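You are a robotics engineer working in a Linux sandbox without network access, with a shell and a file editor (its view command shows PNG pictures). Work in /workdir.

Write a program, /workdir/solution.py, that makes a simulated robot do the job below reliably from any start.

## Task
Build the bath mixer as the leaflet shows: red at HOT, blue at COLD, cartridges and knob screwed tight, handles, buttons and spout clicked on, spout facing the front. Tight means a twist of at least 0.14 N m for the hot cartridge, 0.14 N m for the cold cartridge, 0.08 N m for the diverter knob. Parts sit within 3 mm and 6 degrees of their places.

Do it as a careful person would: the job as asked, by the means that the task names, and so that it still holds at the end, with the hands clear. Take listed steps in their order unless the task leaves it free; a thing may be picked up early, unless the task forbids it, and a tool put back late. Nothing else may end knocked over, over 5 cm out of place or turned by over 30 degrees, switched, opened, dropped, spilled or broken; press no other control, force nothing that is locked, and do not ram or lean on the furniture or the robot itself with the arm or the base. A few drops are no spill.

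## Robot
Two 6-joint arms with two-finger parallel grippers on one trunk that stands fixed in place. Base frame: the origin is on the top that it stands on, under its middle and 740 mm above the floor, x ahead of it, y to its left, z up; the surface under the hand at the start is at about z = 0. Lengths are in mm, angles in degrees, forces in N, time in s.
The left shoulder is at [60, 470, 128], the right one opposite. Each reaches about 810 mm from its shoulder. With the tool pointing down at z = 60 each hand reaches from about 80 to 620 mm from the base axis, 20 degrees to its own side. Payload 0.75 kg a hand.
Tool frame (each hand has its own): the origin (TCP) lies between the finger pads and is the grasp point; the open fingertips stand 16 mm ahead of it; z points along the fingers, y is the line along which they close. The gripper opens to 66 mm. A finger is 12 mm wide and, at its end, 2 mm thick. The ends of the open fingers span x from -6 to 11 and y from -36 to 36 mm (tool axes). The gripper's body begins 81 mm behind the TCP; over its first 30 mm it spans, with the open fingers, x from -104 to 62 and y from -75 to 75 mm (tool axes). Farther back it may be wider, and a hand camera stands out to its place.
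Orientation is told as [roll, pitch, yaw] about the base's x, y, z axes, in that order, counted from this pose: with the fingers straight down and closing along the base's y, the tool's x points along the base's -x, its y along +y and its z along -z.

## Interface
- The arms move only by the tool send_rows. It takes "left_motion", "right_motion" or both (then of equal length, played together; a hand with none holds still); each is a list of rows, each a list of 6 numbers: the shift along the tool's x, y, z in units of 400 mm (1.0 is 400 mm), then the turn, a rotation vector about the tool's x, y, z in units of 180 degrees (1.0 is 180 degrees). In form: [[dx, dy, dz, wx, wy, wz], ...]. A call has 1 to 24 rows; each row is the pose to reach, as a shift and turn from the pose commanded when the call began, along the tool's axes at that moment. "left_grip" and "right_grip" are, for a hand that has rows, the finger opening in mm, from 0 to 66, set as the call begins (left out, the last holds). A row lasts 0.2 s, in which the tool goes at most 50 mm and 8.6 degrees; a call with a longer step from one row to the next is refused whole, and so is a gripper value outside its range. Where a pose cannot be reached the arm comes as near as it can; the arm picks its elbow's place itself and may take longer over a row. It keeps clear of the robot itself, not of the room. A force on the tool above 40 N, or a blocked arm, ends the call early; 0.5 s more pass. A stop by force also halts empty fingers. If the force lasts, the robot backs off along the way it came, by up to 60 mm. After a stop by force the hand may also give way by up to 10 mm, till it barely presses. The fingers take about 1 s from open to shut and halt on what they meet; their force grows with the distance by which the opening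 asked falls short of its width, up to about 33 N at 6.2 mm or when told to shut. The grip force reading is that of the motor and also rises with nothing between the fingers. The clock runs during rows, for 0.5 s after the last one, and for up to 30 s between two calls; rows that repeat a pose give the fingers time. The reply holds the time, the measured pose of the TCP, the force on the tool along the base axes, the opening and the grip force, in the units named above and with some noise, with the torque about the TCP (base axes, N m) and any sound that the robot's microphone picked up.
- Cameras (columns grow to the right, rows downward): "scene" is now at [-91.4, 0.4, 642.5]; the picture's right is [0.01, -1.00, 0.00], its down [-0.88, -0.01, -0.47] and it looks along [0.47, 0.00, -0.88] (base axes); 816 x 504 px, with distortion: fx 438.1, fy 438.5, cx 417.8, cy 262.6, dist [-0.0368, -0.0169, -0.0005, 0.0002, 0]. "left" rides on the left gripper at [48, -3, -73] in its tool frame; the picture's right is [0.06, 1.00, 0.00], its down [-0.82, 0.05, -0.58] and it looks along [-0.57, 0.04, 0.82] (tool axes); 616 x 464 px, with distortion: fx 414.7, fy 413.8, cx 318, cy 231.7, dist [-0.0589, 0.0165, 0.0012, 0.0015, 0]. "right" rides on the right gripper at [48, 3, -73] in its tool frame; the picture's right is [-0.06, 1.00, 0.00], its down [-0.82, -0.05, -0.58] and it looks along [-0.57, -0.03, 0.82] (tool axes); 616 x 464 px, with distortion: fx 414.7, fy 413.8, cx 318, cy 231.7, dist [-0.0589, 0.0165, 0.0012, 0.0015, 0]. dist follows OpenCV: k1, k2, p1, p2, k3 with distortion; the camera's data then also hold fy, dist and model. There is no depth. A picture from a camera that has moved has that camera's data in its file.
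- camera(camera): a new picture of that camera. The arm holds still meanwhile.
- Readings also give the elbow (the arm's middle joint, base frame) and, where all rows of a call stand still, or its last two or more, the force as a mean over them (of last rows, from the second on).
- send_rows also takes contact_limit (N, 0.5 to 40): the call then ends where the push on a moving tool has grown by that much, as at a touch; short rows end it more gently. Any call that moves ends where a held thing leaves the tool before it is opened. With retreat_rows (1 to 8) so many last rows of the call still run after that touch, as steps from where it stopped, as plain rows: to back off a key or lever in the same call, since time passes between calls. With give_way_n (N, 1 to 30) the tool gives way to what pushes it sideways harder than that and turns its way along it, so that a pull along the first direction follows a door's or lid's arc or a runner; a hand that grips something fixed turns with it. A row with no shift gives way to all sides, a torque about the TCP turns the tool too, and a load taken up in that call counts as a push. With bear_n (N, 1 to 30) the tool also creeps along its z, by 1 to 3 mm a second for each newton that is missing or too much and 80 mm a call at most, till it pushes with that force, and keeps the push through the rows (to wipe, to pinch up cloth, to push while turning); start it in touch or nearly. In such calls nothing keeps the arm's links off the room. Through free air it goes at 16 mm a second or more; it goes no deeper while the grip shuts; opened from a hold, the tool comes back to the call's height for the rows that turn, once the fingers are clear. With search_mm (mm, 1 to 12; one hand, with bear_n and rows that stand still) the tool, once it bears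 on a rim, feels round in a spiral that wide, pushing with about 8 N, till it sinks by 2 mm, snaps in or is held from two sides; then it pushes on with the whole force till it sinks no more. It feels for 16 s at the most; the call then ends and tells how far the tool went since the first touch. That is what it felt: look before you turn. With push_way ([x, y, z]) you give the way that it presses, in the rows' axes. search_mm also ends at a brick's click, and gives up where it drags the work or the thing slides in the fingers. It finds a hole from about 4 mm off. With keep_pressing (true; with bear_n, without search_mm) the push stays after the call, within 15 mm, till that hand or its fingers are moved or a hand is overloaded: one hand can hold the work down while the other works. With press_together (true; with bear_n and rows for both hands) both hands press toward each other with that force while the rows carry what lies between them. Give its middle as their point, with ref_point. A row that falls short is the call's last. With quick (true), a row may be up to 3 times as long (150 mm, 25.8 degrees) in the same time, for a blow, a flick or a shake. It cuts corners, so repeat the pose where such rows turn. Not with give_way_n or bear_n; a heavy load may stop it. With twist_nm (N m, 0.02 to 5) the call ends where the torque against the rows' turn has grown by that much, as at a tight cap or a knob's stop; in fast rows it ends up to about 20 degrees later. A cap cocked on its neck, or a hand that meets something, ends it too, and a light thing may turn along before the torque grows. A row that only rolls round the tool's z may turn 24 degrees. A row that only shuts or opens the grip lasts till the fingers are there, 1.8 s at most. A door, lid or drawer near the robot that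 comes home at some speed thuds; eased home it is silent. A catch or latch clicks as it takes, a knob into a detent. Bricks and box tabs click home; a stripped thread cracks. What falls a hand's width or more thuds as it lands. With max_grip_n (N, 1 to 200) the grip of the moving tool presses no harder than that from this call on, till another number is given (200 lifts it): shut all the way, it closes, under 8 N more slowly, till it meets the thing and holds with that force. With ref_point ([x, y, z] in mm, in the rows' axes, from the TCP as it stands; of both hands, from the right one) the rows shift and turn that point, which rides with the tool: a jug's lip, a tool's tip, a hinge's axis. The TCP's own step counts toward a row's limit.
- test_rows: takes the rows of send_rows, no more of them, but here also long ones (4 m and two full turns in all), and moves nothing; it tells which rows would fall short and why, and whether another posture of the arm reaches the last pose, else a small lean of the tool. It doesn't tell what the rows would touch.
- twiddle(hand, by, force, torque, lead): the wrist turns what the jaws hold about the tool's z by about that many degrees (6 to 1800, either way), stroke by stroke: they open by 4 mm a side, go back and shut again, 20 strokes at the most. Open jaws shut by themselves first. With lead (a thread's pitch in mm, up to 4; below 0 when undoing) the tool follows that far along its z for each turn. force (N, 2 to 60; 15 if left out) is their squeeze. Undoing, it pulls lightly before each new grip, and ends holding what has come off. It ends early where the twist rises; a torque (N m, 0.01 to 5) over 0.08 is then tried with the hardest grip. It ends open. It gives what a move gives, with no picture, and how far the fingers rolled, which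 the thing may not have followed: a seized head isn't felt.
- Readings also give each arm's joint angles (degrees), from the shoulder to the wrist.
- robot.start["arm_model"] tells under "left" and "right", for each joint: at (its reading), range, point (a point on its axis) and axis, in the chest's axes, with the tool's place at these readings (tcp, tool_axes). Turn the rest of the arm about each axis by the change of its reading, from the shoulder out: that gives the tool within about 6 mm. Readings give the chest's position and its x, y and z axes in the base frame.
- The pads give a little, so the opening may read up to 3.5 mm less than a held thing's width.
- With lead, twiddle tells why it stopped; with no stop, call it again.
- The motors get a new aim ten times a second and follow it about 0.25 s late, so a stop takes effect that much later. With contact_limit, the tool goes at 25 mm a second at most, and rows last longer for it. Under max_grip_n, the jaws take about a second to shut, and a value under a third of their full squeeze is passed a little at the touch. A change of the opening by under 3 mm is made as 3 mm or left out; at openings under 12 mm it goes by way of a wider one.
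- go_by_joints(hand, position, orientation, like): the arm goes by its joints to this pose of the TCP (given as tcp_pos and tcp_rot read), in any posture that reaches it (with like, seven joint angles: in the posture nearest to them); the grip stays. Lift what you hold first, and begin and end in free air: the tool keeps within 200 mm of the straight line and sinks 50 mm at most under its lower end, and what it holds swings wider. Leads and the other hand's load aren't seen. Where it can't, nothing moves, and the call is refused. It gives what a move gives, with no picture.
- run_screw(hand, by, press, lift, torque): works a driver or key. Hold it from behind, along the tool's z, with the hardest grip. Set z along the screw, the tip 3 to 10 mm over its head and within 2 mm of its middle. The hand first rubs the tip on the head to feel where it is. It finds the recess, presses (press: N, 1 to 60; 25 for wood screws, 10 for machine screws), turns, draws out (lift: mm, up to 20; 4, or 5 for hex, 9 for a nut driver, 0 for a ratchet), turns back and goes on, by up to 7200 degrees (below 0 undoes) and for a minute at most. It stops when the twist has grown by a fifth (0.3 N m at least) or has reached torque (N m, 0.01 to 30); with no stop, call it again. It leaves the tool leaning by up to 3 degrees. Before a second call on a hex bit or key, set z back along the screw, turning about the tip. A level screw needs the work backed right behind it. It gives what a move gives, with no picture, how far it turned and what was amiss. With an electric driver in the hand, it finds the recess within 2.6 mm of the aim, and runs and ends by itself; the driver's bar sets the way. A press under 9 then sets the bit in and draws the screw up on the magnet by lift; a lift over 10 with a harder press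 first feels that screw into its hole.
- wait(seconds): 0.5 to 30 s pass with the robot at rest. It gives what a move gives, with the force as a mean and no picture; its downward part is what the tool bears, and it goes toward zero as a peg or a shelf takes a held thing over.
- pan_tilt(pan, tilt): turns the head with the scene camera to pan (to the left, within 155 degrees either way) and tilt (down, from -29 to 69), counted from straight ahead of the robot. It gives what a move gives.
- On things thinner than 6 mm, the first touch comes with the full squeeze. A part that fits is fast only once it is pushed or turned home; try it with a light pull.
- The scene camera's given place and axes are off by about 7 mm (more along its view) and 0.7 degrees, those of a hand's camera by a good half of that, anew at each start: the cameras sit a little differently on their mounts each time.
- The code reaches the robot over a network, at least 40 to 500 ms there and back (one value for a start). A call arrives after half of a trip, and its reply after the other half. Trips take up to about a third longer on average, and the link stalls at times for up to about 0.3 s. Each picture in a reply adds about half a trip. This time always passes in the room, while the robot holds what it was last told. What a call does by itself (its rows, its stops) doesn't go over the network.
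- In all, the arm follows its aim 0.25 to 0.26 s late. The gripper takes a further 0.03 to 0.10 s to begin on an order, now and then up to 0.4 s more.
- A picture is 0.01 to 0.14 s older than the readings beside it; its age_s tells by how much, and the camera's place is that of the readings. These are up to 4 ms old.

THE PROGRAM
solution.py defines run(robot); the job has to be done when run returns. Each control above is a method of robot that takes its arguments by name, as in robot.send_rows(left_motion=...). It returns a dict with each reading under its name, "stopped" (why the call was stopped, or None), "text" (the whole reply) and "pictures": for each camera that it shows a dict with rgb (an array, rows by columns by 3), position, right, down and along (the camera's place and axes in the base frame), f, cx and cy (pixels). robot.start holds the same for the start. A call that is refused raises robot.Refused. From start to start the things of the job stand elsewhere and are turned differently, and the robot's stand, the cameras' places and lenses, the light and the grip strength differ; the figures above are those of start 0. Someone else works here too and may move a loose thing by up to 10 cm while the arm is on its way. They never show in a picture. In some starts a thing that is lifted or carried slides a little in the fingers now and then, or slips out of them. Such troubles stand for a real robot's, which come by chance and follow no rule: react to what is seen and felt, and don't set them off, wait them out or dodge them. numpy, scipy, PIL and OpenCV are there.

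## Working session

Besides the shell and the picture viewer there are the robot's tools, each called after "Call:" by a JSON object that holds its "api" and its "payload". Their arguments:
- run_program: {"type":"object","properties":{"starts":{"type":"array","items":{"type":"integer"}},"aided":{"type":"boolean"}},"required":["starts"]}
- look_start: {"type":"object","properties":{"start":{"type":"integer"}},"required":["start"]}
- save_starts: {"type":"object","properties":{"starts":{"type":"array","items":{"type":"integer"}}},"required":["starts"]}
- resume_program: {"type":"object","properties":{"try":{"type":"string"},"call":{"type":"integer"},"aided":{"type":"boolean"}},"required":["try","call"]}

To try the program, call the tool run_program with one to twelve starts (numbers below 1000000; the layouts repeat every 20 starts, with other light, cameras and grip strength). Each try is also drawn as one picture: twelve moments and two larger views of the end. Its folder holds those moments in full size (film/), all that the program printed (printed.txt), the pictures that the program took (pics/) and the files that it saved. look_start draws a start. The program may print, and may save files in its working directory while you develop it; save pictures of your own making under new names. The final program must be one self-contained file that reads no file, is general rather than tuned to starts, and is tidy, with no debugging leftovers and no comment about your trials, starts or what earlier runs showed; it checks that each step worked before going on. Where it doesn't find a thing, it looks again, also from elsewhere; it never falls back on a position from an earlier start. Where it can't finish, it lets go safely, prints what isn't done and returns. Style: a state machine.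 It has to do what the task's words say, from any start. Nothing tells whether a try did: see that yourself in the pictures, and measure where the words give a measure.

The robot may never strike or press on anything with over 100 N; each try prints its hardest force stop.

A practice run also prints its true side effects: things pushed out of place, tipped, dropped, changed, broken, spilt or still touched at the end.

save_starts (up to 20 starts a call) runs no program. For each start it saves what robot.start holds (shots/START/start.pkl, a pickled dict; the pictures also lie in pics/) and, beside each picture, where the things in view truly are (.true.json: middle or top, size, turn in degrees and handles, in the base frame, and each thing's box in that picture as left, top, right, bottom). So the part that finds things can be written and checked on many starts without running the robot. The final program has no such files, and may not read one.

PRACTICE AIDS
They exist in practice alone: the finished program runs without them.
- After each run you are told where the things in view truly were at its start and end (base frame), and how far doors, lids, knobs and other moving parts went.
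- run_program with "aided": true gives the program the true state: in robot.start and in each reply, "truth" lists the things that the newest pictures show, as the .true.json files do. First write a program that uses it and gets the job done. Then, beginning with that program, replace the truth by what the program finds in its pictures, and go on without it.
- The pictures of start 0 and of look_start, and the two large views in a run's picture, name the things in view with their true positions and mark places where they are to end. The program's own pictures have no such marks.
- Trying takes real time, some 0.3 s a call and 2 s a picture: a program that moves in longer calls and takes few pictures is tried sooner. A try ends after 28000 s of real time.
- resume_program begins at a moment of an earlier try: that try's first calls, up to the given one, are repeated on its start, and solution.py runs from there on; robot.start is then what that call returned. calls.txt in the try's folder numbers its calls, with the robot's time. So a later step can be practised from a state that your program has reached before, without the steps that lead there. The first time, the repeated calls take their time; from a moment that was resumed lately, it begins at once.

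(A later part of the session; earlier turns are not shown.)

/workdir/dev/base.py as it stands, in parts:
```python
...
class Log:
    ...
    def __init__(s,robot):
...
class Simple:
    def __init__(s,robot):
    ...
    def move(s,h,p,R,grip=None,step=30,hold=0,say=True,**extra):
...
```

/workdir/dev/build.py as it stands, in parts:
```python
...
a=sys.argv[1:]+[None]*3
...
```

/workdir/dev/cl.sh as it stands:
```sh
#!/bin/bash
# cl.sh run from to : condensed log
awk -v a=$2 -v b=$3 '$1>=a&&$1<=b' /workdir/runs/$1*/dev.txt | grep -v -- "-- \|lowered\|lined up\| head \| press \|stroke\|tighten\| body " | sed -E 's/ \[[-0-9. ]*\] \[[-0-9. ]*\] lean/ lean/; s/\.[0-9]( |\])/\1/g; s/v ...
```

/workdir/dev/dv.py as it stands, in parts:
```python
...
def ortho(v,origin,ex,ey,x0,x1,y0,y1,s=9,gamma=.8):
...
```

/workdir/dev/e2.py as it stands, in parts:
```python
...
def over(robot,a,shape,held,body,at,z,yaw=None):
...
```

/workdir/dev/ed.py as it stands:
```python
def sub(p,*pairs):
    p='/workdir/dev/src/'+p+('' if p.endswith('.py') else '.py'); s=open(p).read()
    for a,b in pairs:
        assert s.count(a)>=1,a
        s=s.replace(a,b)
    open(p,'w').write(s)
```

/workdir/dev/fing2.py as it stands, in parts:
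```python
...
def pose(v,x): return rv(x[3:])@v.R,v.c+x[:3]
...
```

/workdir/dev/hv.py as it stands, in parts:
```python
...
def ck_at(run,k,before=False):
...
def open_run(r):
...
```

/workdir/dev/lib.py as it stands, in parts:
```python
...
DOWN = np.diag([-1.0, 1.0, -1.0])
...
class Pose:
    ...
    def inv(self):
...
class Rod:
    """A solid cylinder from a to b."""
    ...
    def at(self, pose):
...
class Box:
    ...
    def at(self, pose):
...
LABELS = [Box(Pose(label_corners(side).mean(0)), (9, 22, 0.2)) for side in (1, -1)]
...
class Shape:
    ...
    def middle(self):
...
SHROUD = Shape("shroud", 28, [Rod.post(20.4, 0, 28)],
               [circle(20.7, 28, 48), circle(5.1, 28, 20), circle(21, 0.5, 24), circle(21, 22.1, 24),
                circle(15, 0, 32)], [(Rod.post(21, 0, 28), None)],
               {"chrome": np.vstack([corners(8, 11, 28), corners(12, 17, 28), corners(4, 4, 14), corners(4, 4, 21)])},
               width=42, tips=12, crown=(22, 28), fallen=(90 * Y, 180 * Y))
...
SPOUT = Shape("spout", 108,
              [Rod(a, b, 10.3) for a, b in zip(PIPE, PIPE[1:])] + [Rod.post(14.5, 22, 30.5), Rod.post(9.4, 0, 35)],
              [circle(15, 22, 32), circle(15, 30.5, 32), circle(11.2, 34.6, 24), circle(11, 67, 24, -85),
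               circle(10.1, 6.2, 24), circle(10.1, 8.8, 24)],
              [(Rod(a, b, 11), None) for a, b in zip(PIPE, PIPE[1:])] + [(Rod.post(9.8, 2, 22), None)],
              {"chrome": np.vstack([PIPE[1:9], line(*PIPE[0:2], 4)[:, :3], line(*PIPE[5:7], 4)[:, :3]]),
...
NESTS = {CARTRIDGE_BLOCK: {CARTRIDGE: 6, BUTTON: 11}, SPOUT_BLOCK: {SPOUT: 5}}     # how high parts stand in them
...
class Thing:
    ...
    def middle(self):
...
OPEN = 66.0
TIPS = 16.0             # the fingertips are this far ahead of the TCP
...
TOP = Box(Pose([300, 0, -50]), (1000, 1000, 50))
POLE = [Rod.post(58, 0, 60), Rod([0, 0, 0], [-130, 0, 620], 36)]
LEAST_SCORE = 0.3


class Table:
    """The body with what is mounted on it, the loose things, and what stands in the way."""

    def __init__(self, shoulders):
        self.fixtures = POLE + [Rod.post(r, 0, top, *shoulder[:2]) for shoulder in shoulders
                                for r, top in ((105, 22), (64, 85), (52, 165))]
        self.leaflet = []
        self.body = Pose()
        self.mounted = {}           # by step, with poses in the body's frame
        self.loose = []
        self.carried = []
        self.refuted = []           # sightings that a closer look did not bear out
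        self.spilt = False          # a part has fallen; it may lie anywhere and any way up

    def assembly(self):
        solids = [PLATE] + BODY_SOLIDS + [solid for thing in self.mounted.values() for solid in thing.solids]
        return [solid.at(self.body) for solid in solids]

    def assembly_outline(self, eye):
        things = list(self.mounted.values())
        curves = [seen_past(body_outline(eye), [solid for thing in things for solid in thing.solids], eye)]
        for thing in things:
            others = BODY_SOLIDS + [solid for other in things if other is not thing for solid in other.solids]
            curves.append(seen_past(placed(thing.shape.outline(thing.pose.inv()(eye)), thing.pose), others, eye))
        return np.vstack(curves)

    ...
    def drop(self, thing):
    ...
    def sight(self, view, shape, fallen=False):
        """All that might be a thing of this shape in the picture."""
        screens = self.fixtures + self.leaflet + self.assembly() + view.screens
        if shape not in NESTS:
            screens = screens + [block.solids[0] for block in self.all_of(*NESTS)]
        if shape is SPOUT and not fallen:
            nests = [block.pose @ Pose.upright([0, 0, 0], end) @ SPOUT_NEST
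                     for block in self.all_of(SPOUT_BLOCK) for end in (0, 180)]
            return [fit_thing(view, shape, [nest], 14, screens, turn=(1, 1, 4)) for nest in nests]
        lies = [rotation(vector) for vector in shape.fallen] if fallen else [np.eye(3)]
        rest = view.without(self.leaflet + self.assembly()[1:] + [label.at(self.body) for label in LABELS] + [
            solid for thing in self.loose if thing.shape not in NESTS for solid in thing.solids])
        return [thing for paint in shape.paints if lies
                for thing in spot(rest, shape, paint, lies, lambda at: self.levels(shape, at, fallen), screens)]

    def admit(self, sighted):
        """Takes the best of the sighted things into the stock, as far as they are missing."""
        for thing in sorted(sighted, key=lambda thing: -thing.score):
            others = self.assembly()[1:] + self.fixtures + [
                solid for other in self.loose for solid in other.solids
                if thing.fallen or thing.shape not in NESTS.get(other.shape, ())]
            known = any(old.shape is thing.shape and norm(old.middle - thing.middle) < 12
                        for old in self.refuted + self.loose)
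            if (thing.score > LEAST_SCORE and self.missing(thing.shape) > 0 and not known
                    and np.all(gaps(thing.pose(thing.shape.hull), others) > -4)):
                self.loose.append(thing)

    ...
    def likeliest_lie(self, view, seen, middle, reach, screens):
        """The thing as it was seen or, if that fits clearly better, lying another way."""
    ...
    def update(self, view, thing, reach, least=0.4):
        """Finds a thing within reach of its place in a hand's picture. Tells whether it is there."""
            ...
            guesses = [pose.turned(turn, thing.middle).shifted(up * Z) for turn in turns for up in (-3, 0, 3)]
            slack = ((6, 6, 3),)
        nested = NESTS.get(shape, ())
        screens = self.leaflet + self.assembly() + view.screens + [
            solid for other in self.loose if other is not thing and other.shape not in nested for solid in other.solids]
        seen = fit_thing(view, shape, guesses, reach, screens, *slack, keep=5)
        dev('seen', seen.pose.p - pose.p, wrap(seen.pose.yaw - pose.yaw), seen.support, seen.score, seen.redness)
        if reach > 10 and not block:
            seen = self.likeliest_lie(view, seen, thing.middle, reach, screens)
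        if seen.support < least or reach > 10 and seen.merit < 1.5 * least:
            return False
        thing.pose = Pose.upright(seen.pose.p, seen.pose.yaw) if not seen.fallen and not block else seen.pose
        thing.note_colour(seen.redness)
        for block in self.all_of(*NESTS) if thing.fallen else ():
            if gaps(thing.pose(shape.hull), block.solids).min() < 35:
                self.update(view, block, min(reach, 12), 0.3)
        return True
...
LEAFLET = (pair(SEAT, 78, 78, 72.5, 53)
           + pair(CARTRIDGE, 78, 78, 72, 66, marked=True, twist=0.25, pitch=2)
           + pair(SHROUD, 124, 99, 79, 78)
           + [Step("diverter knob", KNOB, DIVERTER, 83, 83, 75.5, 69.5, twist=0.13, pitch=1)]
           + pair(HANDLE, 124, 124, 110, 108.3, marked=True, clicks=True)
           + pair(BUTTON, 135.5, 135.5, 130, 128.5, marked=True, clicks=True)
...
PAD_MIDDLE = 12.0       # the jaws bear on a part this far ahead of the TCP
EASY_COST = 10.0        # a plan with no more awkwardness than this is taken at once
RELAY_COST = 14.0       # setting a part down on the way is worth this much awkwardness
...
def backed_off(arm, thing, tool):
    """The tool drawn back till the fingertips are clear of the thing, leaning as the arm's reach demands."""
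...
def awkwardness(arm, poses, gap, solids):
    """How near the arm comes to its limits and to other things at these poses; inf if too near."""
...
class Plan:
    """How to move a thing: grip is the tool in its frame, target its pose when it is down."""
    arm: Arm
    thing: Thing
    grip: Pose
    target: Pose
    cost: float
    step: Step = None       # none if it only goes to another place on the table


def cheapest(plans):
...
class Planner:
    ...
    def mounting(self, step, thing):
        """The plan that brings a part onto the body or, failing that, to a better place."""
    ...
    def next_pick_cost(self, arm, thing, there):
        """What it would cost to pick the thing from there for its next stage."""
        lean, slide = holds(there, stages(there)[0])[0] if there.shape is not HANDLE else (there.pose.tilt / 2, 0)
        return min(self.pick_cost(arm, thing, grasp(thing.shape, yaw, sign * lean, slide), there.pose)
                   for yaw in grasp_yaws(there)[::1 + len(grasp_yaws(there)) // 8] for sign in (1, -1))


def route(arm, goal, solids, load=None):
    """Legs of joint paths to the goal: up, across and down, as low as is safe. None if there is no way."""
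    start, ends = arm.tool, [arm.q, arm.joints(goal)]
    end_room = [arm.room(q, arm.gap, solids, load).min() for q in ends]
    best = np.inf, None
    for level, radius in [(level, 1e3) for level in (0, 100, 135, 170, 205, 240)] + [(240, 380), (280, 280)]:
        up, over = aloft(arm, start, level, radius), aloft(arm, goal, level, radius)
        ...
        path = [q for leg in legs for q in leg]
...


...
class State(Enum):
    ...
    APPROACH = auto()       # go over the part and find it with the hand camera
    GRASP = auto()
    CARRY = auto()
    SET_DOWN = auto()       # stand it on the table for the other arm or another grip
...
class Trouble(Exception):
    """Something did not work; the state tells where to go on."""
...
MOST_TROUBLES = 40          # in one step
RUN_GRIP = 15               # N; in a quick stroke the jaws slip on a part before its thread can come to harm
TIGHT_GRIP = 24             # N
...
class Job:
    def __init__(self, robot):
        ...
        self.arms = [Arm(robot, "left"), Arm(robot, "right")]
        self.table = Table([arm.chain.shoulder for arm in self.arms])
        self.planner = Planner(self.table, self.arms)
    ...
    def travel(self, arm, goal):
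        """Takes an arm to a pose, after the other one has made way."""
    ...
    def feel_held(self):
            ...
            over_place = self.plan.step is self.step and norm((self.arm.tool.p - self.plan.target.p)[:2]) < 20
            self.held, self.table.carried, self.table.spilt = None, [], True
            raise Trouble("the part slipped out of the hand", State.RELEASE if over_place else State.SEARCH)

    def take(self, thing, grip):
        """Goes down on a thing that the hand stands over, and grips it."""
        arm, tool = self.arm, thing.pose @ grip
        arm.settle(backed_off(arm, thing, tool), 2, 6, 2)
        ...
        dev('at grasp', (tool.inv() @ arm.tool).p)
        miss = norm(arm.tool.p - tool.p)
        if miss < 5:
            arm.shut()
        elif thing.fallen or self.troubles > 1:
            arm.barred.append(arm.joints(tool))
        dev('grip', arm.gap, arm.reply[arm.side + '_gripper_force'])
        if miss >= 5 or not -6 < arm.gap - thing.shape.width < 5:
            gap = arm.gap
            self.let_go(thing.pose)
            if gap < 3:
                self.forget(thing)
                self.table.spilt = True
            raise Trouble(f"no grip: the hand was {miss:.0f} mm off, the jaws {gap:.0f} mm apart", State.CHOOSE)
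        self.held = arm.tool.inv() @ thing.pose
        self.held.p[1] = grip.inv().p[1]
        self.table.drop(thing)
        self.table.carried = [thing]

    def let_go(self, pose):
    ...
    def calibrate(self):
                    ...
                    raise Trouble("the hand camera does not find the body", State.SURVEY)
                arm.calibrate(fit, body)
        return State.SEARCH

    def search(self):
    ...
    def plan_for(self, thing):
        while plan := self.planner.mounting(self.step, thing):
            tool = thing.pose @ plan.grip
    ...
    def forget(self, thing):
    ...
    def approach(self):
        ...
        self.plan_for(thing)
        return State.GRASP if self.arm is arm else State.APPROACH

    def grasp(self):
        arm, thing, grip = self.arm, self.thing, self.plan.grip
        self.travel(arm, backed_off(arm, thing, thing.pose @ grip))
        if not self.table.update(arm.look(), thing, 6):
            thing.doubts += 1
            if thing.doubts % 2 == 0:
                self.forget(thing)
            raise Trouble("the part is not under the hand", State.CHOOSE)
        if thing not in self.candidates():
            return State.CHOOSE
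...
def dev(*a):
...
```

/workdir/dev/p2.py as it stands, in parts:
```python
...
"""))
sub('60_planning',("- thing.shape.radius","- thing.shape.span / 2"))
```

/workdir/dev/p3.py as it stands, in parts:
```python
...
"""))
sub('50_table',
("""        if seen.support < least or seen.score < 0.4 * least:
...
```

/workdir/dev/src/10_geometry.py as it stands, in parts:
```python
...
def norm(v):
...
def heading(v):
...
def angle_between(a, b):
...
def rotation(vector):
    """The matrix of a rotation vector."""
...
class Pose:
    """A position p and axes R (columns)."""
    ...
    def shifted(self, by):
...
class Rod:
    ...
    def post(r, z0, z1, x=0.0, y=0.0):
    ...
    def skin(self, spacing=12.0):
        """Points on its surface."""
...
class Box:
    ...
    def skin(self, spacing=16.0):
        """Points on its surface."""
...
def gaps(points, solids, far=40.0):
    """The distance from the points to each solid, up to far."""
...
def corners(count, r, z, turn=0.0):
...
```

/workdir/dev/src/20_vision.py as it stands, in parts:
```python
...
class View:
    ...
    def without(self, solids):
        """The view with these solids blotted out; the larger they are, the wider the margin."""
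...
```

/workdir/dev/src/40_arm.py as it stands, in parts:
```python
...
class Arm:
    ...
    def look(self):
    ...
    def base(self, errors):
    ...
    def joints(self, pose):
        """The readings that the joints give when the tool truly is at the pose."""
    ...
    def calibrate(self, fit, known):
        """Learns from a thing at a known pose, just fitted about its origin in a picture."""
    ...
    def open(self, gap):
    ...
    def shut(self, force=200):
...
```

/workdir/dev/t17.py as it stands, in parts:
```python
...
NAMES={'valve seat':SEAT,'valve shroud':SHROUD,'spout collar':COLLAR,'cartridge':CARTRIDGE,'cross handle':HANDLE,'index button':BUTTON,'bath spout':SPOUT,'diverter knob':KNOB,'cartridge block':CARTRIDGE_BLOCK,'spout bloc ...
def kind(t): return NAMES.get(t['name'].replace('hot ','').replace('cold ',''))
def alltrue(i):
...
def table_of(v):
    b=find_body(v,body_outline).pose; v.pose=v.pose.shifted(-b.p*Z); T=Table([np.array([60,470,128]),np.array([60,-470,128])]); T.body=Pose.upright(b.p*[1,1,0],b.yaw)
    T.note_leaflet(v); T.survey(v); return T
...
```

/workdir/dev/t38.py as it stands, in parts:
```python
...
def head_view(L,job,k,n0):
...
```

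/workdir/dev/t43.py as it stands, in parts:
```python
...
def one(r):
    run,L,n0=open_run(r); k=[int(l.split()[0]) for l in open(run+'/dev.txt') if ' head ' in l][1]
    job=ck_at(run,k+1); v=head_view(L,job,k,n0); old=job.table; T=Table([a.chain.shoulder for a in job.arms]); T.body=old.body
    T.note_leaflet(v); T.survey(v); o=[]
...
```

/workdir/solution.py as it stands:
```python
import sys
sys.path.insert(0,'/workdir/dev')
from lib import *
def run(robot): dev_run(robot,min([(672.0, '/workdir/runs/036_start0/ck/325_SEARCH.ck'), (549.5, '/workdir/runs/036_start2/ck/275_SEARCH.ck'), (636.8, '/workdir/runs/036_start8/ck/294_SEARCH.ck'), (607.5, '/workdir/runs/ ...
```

View /workdir/runs/038_start0/film.png

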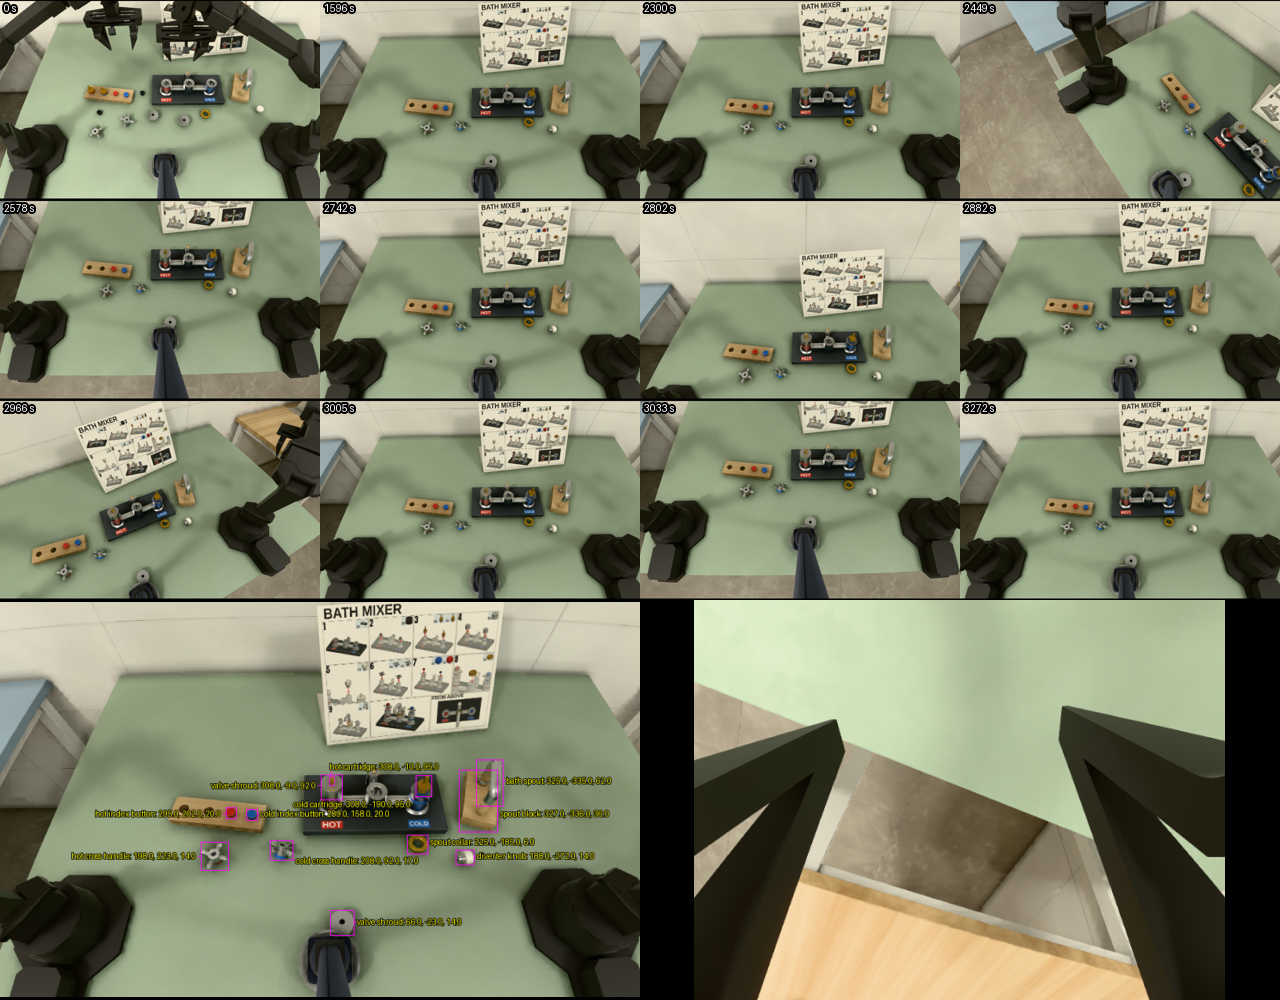

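```bash
cd /workdir/dev; grep -n "hot shroud: mounted" /workdir/runs/038_start0/dev.txt; ./cl.sh 038_start0 325 335 260;  k=$(grep "hot shroud: mounted" /workdir/runs/038_start0/dev.txt | cut -d' ' -f1); ./cl.sh 038_start0 $k $((k+90)) 230 | sed -E 's/blo[0-9]+\([^)]*\) //g; s/(but|spo|col|han|kno)[0-9]+\([^)]*\) //g' | uniq -f1 | head -60
```

```text
228:665 PRINT hot shroud: mounted
327 table [317 -97 0] blo69(290,235) blo44(327,-334) but84(287,205) spo44(366,-347) but84(285,162,T47) col83(222,-184,T180) shr83(211,14) sea79(286,114) sea76(110,192) han69(190,224) kno55(186,-257,T90) car55(151,169,T95) car41(178,343,T95) MISSING shroud hand
329 table [317 -97 0] blo69(290,235) blo44(327,-334) but84(287,205) spo44(366,-347) but84(285,162,T47) col83(222,-184,T180) shr83(211,14) sea79(286,114) sea76(110,192) han69(190,224) kno55(186,-257,T90) car55(151,169,T95) car41(178,343,T95) han35(350,-206,T44)
331 table [317 -97 0] blo69(290,235) blo44(327,-334) but84(287,205) spo44(366,-347) but84(285,162,T47) col83(222,-184,T180) shr83(211,14) sea79(286,114) sea76(110,192) han69(190,224) kno55(186,-257,T90) car55(151,169,T95) car41(178,343,T95) han35(350,-206,T44)
333 plan left hot seat 10 [110 191 -0] [303 -7 72] lean 0.00 tilt 0.04 0.00
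665 check [-0 1 -0] -0.05 0.80 0.54 0.00 False
665 PRINT hot shroud: mounted
669 table [317 -98 0] MISSING shroud
687 table [317 -98 0] shr32(227,-195,T90) MISSING
687 plan right None 9 [227 -194 42] [130 -214 20] lean 95 tilt 90 90.0
693 seen [-13 6 -5] 170 0.23 0.07 0.00
693 lies 90 0.30 0:0.47 91:0.42 179:0.19
693 table [317 -98 0] MISSING shroud
693 PRINT cold shroud: is not as it was seen
697 table [317 -98 0] shr35(243,52,T90) MISSING
697 plan right None 11 [243 52 42] [170 54 20] lean 95 tilt 89 89.9
702 seen [15 22 1] -1.36 0.19 0.05 0.00
702 lies 89 0.24 0:0.26 90:0.89 180:0.31
702 plan right None 3 [273 26 42] [170 20 0] lean 45 tilt 89 0.00
705 seen [-1 -0 -0] -0.43 0.19 0.18 0.00
705 PRINT cold shroud: is not under the hand
705 plan right None 3 [273 26 42] [170 20 0] lean 45 tilt 89 0.00
710 seen [1 -23 -2] -9 0.23 0.07 0.00
710 lies 89 0.30 0:0.25 89:0.82 180:0.36
710 plan left None 3 [270 16 42] [170 0 0] lean 45 tilt 89 0.00
717 seen [-3 9 0] -4 0.27 0.15 0.00
717 lies 89 0.42 1:0.22 90:0.40 179:0.34
717 table [317 -98 0] shr42(276,31,T90) MISSING
717 PRINT cold shroud: is not as it was seen
717 plan right None 3 [275 31 42] [170 40 0] lean 45 tilt 89 0.00
724 seen [7 -2 -4] 1.93 0.17 0.15 0.00
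724 lies 89 0.32 2:0.25 90:0.65 180:0.24
724 table [317 -98 0] MISSING shroud
724 PRINT cold shroud: is not as it was seen
729 table [317 -98 0] MISSING shroud
733 table [317 -98 0] shr31(343,18,T90) MISSING
733 plan left None 3 [343 18 42] [390 120 0] lean 45 tilt 90 0.00
737 seen [-21 -5 -2] 163 0.17 0.14 0.00
737 lies 90 0.31 0:0.10 91:0.32 179:0.19
737 table [317 -98 0] MISSING shroud
737 PRINT cold shroud: is not as it was seen
741 table [317 -98 0] MISSING shroud
749 table [317 -98 0] shr41(245,52,T90) MISSING
749 plan right None 10 [245 51 42] [170 54 20] lean 95 tilt 89 89.9
754 seen [13 -12 -0] -0.14 0.21 0.16 0.00
754 lies 89 0.37 1:0.46 92:1.27 178:0.52
754 plan right None 4 [271 25 42] [170 20 0] lean 45 tilt 91 0.00
```

View /workdir/runs/039_start2/film.png

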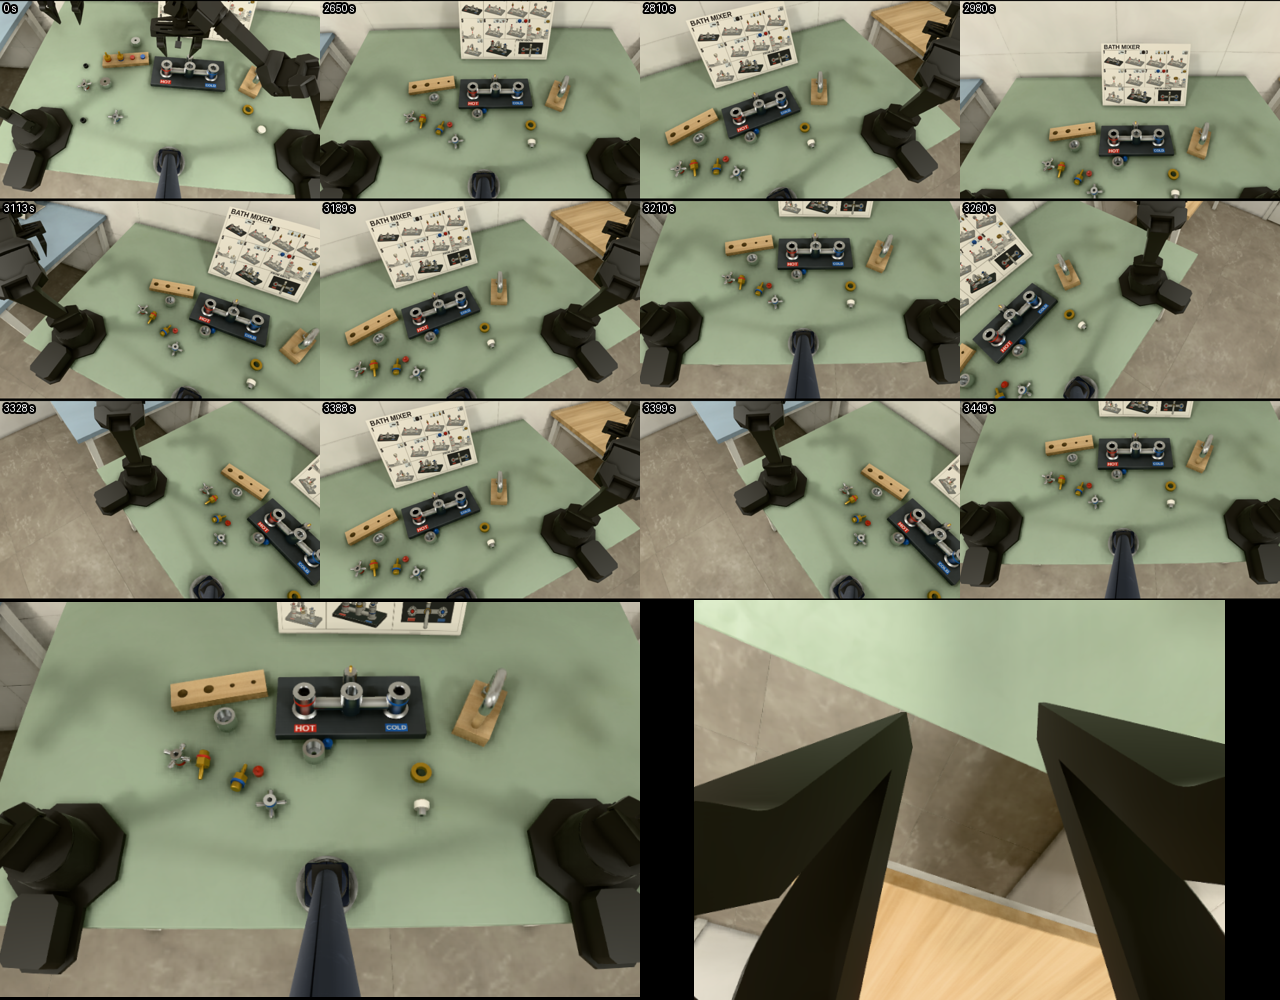

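```bash
cd /workdir/dev; k=$(grep "cold valve seat: mounted" /workdir/runs/039_start2/dev.txt | cut -d' ' -f1); ./cl.sh 039_start2 275 $((k+12)) 260 | uniq -f1 | head -70; grep -i "stop" /workdir/runs/039_start2/calls.txt | head
```

```text
277 table [369 -47 -0] blo77(416,228) blo69(357,-314) sea83(120,333) spo56(393,-333) col83(222,-181,T180) but82(222,131) sea71(368,397) shr69(337,204) kno64(130,-172,T90) shr58(263,25) car52(263,238,T95) han47(251,289) but38(188,172,T90) han32(273,-152,T58) ca
277 plan left hot seat 10 [367 396 -0] [355 42 72] lean 0.00 tilt 0.02 0.00
280 seen [0 1 1] 0.00 0.97 0.69 0.00
280 lies 0.05 1.66 0:1.66 90:0.61
280 plan left hot seat 10 [368 398 0] [355 42 72] lean 0.00 tilt 0.00 0.00
282 seen [-0 -0 0] -0.00 0.97 0.83 0.00
284 at grasp [-0 0 0]
286 grip 18 33.0
288 held [-0 -0 0] [0 0 -0] 0.89 0.91 0.89 0.00 18.2
292 held [0 0 0] [0 3 -0] 0.65 0.62 0.65 0.00 18.2
299 held [0 -0 -0] [-0 0 0] 0.76 0.76 0.76 0.00 18.2
299 inserted [0 0 -0] 
303 check [0 0 0] 0.03 0.00 0.00 0.00 False
303 PRINT hot seat: mounted
305 plan left None 5 [120 332 -0] [210 -40 0] lean 0.00 tilt 0.01 0.00
309 seen [-0 1 0] -0.02 0.97 0.77 0.00
309 lies 0.08 1.74 0:1.74 90:0.47
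311 plan left None 5 [119 333 0] [210 -40 0] lean 0.00 tilt 0.00 0.00
313 seen [-0 0 0] -0.02 0.96 0.93 0.00
315 at grasp [-0 0 0]
317 grip 17 33.2
319 held [0 0 0] [0 3 -0] 0.85 0.91 0.85 0.00 17.8
322 held [0 -0 0] [-0 0 0] 0.87 0.91 0.87 0.00 17.8
334 plan right cold seat 10 [210 -40 0] [357 -137 72] lean 0.00 tilt 0.00 0.00
342 seen [1 -0 -1] -0.01 0.96 0.53 0.00
342 lies 0.21 1.49 0:1.47 89:0.66
342 plan right cold seat 10 [212 -40 -1] [357 -137 72] lean 0.00 tilt 0.00 0.00
344 seen [-0 0 0] -0.00 0.91 0.85 0.00
346 at grasp [0 -0 0]
348 grip 18 33.2
350 held [0 -0 -0] [0 -0 0] 0.68 0.64 0.68 0.00 18.2
354 held [0 -0 -0] [-0 0 0] 0.47 0.47 0.47 0.00 18.2
354 held [2 -0 12] [0 -10 0] 0.42 0.47 0.32 0.00 18.2
361 held [0 -0 -0] [-0 4 0] 0.45 0.32 0.45 0.00 18.2
361 held [-3 -0 3] [0 -8 0] 0.40 0.45 0.40 0.00 18.2
361 inserted [0 2 0] 
365 check [0 0 0] 0.05 0.00 0.00 0.00 False
365 PRINT cold seat: mounted
365 PRINT hot cartridge: no hand can take the part
369 table [369 -47 0] blo77(416,228) blo69(357,-314) spo56(393,-333) col83(222,-181,T180) but82(222,131) shr69(337,204) kno64(130,-172,T90) shr58(263,25) han47(251,289) but38(188,172,T90) han32(273,-152,T58) car32(182,172,T95) MISSING cartridge
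371 table [369 -47 0] blo77(416,228) blo69(357,-314) spo56(393,-333) col83(222,-181,T180) but82(222,131) shr69(337,204) kno64(130,-172,T90) shr58(263,25) han47(251,289) but38(188,172,T90) car32(182,172,T95) han61(157,103,T180) MISSING cartridge
373 plan left None 12 [182 171 14] [134 214 14] lean 90 tilt 95 95.0
377 seen [-1 0 1] 1.83 0.69 0.69 -0.71
377 lies 96 1.53 1:0.50 97:0.99 97:1.55
```

```bash
cd /workdir/dev; export OMP_NUM_THREADS=1; python3 build.py; cat > t44.py <<'E'
from t38 import *
ims=[]
for r in ('035_start60','035_start66'):
    run,L,n0=open_run(r); k=[int(l.split()[0]) for l in open(run+'/dev.txt') if ' head ' in l][1]
    job=ck_at(run,k+1); v=head_view(L,job,k,n0); print(job.table.body.p,[a.chain.shoulder for a in job.arms])
    sh=job.arms[0].chain.shoulder*[1,1,0]
    ims.append(np.hstack([ortho(v,np.zeros(3),-Y,X,-90,90,-90,90,3,.6),ortho(v,sh,-Y,X,-20,160,-40,140,3,.6)]))
cv2.imwrite('/workdir/pics/a.png',np.vstack(ims)[...,::-1])
E
python3 t44.py
```

```text
[325.19 -86.55   0.  ] [array([ 60., 470., 128.]), array([  60., -470.,  128.])]
[319.79 -99.55   0.  ] [array([ 60., 470., 128.]), array([  60., -470.,  128.])]
```

View /workdir/pics/a.png

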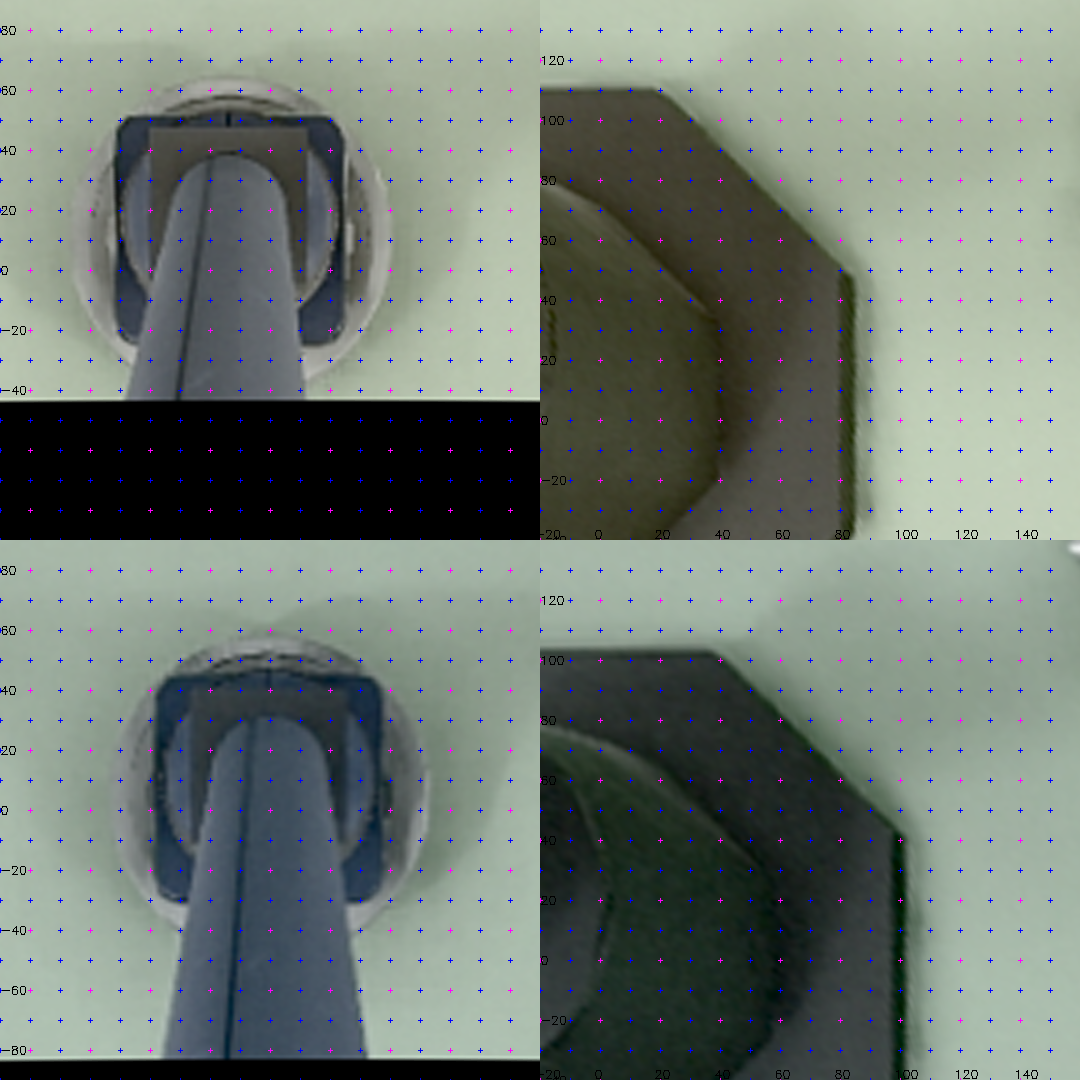

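```bash
cd /workdir/dev; export OMP_NUM_THREADS=1; cat > p1.py <<'E'
from ed import sub
sub('50_table',('''POLE = [Rod.post(58, 0, 60), Rod([0, 0, 0], [-130, 0, 620], 36)]
LEAST_SCORE = 0.3
''','''POLE = [Rod.post(50, 0, 60), Rod([0, 0, 0], [-130, 0, 620], 36)]
SHOULDER = [Rod.post(105, 0, 22), Rod.post(64, 0, 85), Rod.post(52, 0, 165)]
LEAST_SCORE, CLEAR_SCORE = 0.3, 0.41
'''),('''    def __init__(self, shoulders):
        self.fixtures = POLE + [Rod.post(r, 0, top, *shoulder[:2]) for shoulder in shoulders
                                for r, top in ((105, 22), (64, 85), (52, 165))]
''','''    def __init__(self, arms):
        self.place_robot(arms)
'''),('''        self.spilt = False          # a part has fallen; it may lie anywhere and any way up
''','''        self.spilt = False          # a part has fallen; it may lie anywhere and any way up
        self.wary = False           # only a clear sighting of it counts

    def place_robot(self, arms):
        shifts = [arm.base(arm.errors)(arm.chain.shoulder) - arm.chain.shoulder for arm in arms]
        self.fixtures = [solid.at(Pose(np.mean(shifts, axis=0) * [1, 1, 0])) for solid in POLE]
        for arm, shift in zip(arms, shifts):
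            self.fixtures += [solid.at(Pose((arm.chain.shoulder + shift) * [1, 1, 0])) for solid in SHOULDER]

    def note_spill(self):
        self.spilt = self.wary = True
'''),('''    def assembly_outline(self, eye):''','''    def labels(self):
        return [label.at(self.body) for label in LABELS]

    def assembly_outline(self, eye):'''),
('''self.assembly()[1:] + [label.at(self.body) for label in LABELS] + [''','''self.assembly()[1:] + self.labels() + ['''),
('''            others = self.assembly()[1:] + self.fixtures + [
                solid for other in self.loose for solid in other.solids
                if thing.fallen or thing.shape not in NESTS.get(other.shape, ())]
''','''            others = self.assembly()[1:] + [solid for other in self.loose for solid in other.solids
                                            if thing.fallen or thing.shape not in NESTS.get(other.shape, ())]
            least = CLEAR_SCORE if self.wary and thing.shape not in (SPOUT, *NESTS) else LEAST_SCORE
'''),('if (thing.score > LEAST_SCORE and','if (thing.score > least and'),
('''            seen = self.likeliest_lie(view, seen,''','''            seen = self.likeliest_lie(view.without(self.labels()), seen,'''))
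sub('60_planning',('''    step: Step = None       # none if it only goes to another place on the table
''','''    step: Step = None       # none if it only goes to another place on the table
    gap: float = 0.0        # the opening of the jaws, if they only drag it
'''),('''def route(arm, goal''','''    def dragging(self, thing):
        """The plan that draws a thing away from what it lies against, by whatever part of it the jaws have room for."""
        solids, points = self.table.solids(thing), np.vstack([solid.skin(5) for solid in thing.solids])

        def crowding(way):
            shortfall = [np.maximum(20 - gaps(points + share * way, solids[1:]), 0) for share in (0.3, 0.6, 1)]
            return np.sum(np.square(shortfall)) / 20 + norm(thing.middle + way - HANDY_SPOT)

        way, plans = min(corners(12, 45, 0), key=crowding), []
        for solid in thing.solids[::1 + len(thing.solids) // 6]:
            for yaw, lean in ((yaw, lean) for yaw in range(0, 360, 15) for lean in (0, -30, 30)):
                tips = Pose([*solid.middle[:2], max(solid.middle[2] - 7, points[:, 2].min() + 4)],
                            rotation(yaw * Z) @ DOWN @ rotation(lean * Y))
                local = tips.inv()(points)
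                across = local[np.abs(local[:, 0]) < 8, 1]
                tool = tips @ Pose([-3.4, (across.min() + across.max()) / 2, -TIPS])
                gap = min(np.ptp(across) + 11, OPEN)
                for arm in self.arms:
                    cost = gap / 8 + abs(lean) / 5 + awkwardness(arm, [tool, tool @ Pose(-40 * Z)], gap,
                                                                 solids + thing.solids)
                    if cost < np.inf:
                        cost += awkwardness(arm, [tool.shifted(way), tool.shifted(way + 30 * Z)], gap, solids)
                    plans.append(Plan(arm, thing, thing.pose.inv() @ tool, thing.pose.shifted(way), cost, gap=gap))
        return cheapest(plans)


def route(arm, goal'''),('''for sign in (1, -1))


    def dragging''','''for sign in (1, -1))

    def dragging'''),('''EASY_COST = 10.0 ''','''HANDY_SPOT = np.array([200, 0, 0])      # in easy reach of both arms
EASY_COST = 10.0 '''))
sub('70_job',('Table([arm.chain.shoulder for arm in self.arms])','Table(self.arms)'),
('''    GRASP = auto()
''','''    DRAG = auto()           # draw it away from what leaves the fingers no room
    GRASP = auto()
'''),
('''            self.held, self.table.carried, self.table.spilt = None, [], True
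''','''            self.held, self.table.carried = None, []
            self.table.note_spill()
'''),
('''    def take(self, thing, grip):
        """Goes down on a thing that the hand stands over, and grips it."""
''','''    def descend(self, thing, grip):
        """Goes down on a thing that the hand stands over. Gives by how much the hand misses the grip."""
'''),
('''        miss = norm(arm.tool.p - tool.p)
        if miss < 5:
            arm.shut()
        elif thing.fallen or self.troubles > 1:
            arm.barred.append(arm.joints(tool))
''','''        miss = norm(arm.tool.p - tool.p)
        if miss >= 5 and (thing.fallen or self.troubles > 1):
            arm.barred.append(arm.joints(tool))
        return miss

    def take(self, thing, grip):
        arm, miss = self.arm, self.descend(thing, grip)
        if miss < 5:
            arm.shut()
'''),
('''                self.forget(thing)
                self.table.spilt = True
''','''                self.forget(thing)
                self.table.note_spill()
'''),
('''                arm.calibrate(fit, body)
''','''                arm.calibrate(fit, body)
        self.table.place_robot(self.arms)
'''),
('''        self.table.spilt = True
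        self.troubles += 3''','''        self.table.spilt, self.table.wary = True, False
        self.troubles += 3'''),
('''            self.table.drop(thing)
            self.table.spilt = True
''','''            self.table.drop(thing)
            self.table.note_spill()
'''),
('''        while plan := self.planner.mounting(self.step, thing):''','''        while plan := self.planner.mounting(self.step, thing) or self.planner.dragging(thing):'''),
('''        return State.GRASP if self.arm is arm else State.APPROACH

    def grasp(self):
        arm, thing, grip = self.arm, self.thing, self.plan.grip
        self.travel(arm, backed_off(arm, thing, thing.pose @ grip))
        if not self.table.update(arm.look(), thing, 6):
            thing.doubts += 1
            if thing.doubts % 2 == 0:
                self.forget(thing)
            raise Trouble("the part is not under the hand", State.CHOOSE)
''','''        return State.APPROACH if self.arm is not arm else State.DRAG if self.plan.gap else State.GRASP

    def drag(self):
        arm, thing, plan = self.arm, self.thing, self.plan
        way = plan.target.p - thing.pose.p
        self.come_over()
        arm.open(plan.gap)
        if self.descend(thing, plan.grip) < 5:
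            arm.shut(DRAG_GRIP)
            arm.move(arm.tool.shifted(way + 2 * Z), 6)
            arm.open(plan.gap)
            thing.pose = thing.pose.shifted(way)
        arm.move(backed_off(arm, thing, arm.tool), 12)
        raise Trouble("the part had to be drawn clear", State.CHOOSE)

    def grasp(self):
        arm, thing, grip = self.arm, self.thing, self.plan.grip
        self.come_over()
'''),
('''    def descend(self, thing, grip):''','''    def come_over(self):
        """Brings the hand right over its grip on the thing, and looks a last time."""
        arm, thing = self.arm, self.thing
        self.travel(arm, backed_off(arm, thing, thing.pose @ self.plan.grip))
        if not self.table.update(arm.look(), thing, 6):
            thing.doubts += 1
            if thing.doubts % 2 == 0:
                self.forget(thing)
            raise Trouble("the part is not under the hand", State.CHOOSE)

    def descend(self, thing, grip):'''),
('''RUN_GRIP = 15 ''','''DRAG_GRIP = 10              # N
RUN_GRIP = 15 '''))
E
PYTHONPATH=. python3 p1.py; cat >> devhooks.py <<'E'

    t.setdefault('wary',t['spilt']); job.table.place_robot(job.arms)
E
sed -i 's/Table(\[np.array(\[60,470,128\]),np.array(\[60,-470,128\])\])/Table(ARMS)/; s/^def kind(t)/_st=pickle.load(open("\/workdir\/shots\/0\/start.pkl","rb")); ARMS=[Arm(Fake(_st),h) for h in ("left","right")]\ndef kind(t)/' t17.py; sed -i 's/Table(\[a.chain.shoulder for a in job.arms\])/Table(job.arms)/' t43.py
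python3 build.py; cat > t45.py <<'E'
from hv import *
def show(p):
    if p is None: return None
    t=p.thing.pose@p.grip
    return p.arm.side,round(p.cost,1),'gap',round(p.gap),'tips',(t(TIPS*Z)-p.thing.middle).round(),'jaws',round(heading(t.R[:,1])),'axis',round(heading(p.thing.pose.R[:,2])),'lean',round(angle_between(t.R[:,2],-Z)),'way',(p.target.p-p.thing.pose.p).round(),'tilt',round(p.target.tilt)
if __name__=='__main__':
    job=ck_at('/workdir/runs/039_start2',364); T=job.table
    print([s.middle.round() for s in T.fixtures])
    for t in T.loose:
        if t.shape in NESTS: continue
        step=[s for s in LEAFLET if s.shape is t.shape][0]; t0=time.time(); m=job.planner.mounting(step,t); t1=time.time(); d=job.planner.dragging(t)
        print(t.shape.name,t.middle.round(),round(t.pose.tilt),m and round(m.cost,1),'%.0fs'%(t1-t0),'| drag',*(show(d) or ()),'%.0fs'%(time.time()-t1))
    job=ck_at('/workdir/runs/038_start0',666); t=Thing(SHROUD,Pose([64,-21,0])); job.table.loose.append(t); print([s.middle.round() for s in job.table.fixtures]); print(show(job.planner.mounting(job.step,t)))
E
python3 t45.py
```

```text
[array([ 0.,  1., 30.]), array([-65.,   1., 310.]), array([ 60., 471.,  11.]), array([ 60., 471.,  42.]), array([ 60., 471.,  82.]), array([  61., -469.,   11.]), array([  61., -469.,   42.]), array([  61., -469.,   82.])]
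spout [ 357. -315.   58.] 1 5.7 0s | drag right 7.7 gap 38 tips [ 29. -14.  32.] jaws 60 axis 53 lean 0 way [ 0. 45.  0.] tilt 1 1s
collar [ 222. -181.    5.] 180 7.3 34s | drag right 11.3 gap 49 tips [-5. -5. -2.] jaws 135 axis 166 lean 0 way [ 0. 45.  0.] tilt 180 3s
button [222. 131.   8.] 0 0.7 2s | drag left 8.2 gap 31 tips [ 1. -3. -4.] jaws 15 axis -67 lean 0 way [  0. -45.   0.] tilt 0 1s
shroud [337. 204.  14.] 0 0.6 2s | drag left 10.8 gap 52 tips [ 2. -2. -7.] jaws 45 axis -89 lean 0 way [-22. -39.   0.] tilt 0 0s
diverter knob [ 145. -174.   13.] 90 9.3 2s | drag right 9.5 gap 42 tips [ 1.  5. -7.] jaws 165 axis -7 lean 0 way [22. 39.  0.] tilt 90 2s
shroud [263.  25.  14.] 0 1.2 3s | drag left 11.7 gap 52 tips [ 3. -2. -7.] jaws 60 axis 164 lean 0 way [-39. -23.   0.] tilt 0 1s
cartridge [235. 240.  12.] 95 None 0s | drag left 9.9 gap 39 tips [24. -6. -5.] jaws 60 axis 174 lean 0 way [  0. -45.   0.] tilt 95 1s
handle [251. 289.  13.] 0 5.7 0s | drag left 11.1 gap 18 tips [22. -7. -1.] jaws 75 axis -47 lean 0 way [-45.   0.   0.] tilt 0 2s
button [195. 168.  10.] 90 9.0 4s | drag left 15.1 gap 31 tips [-1.  1. -6.] jaws 60 axis -25 lean 0 way [-23. -39.   0.] tilt 90 1s
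handle [ 285. -152.   39.] 58 15.9 3s | drag right 7.1 gap 42 tips [ 4. 16.  8.] jaws 165 axis -1 lean 0 way [-39.  22.   0.] tilt 58 3s
cartridge [210. 164.  12.] 95 13.1 2s | drag left 10.9 gap 19 tips [18. -5. -8.] jaws 75 axis -16 lean 0 way [45.  0.  0.] tilt 95 2s
valve seat [ 358. -138.   79.] 0 13.6 3s | drag 0s
[array([-9.,  3., 30.]), array([-74.,   3., 310.]), array([ 51., 473.,  11.]), array([ 51., 473.,  42.]), array([ 51., 473.,  82.]), array([  52., -466.,   11.]), array([  52., -466.,   42.]), array([  52., -466.,   82.])]
('right', np.float64(10.7), 'gap', 0, 'tips', array([ 2., -1., -3.]), 'jaws', 75, 'axis', 0, 'lean', 12, 'way', array([ 242., -167.,   79.]), 'tilt', 0)
```

```bash
cd /workdir/dev; ls /workdir/runs/039_start2/ck | grep ^365; python3 build.py final; wc /workdir/solution.py; python3 -c "import ast;ast.parse(open('/workdir/solution.py').read())"; awk 'length>120{print FILENAME": "FNR}' /workdir/solution.py
```

```text
365_CHOOSE.ck
365_SEARCH.ck
  2252  13942 111599 /workdir/solution.py
/workdir/solution.py: 675
```

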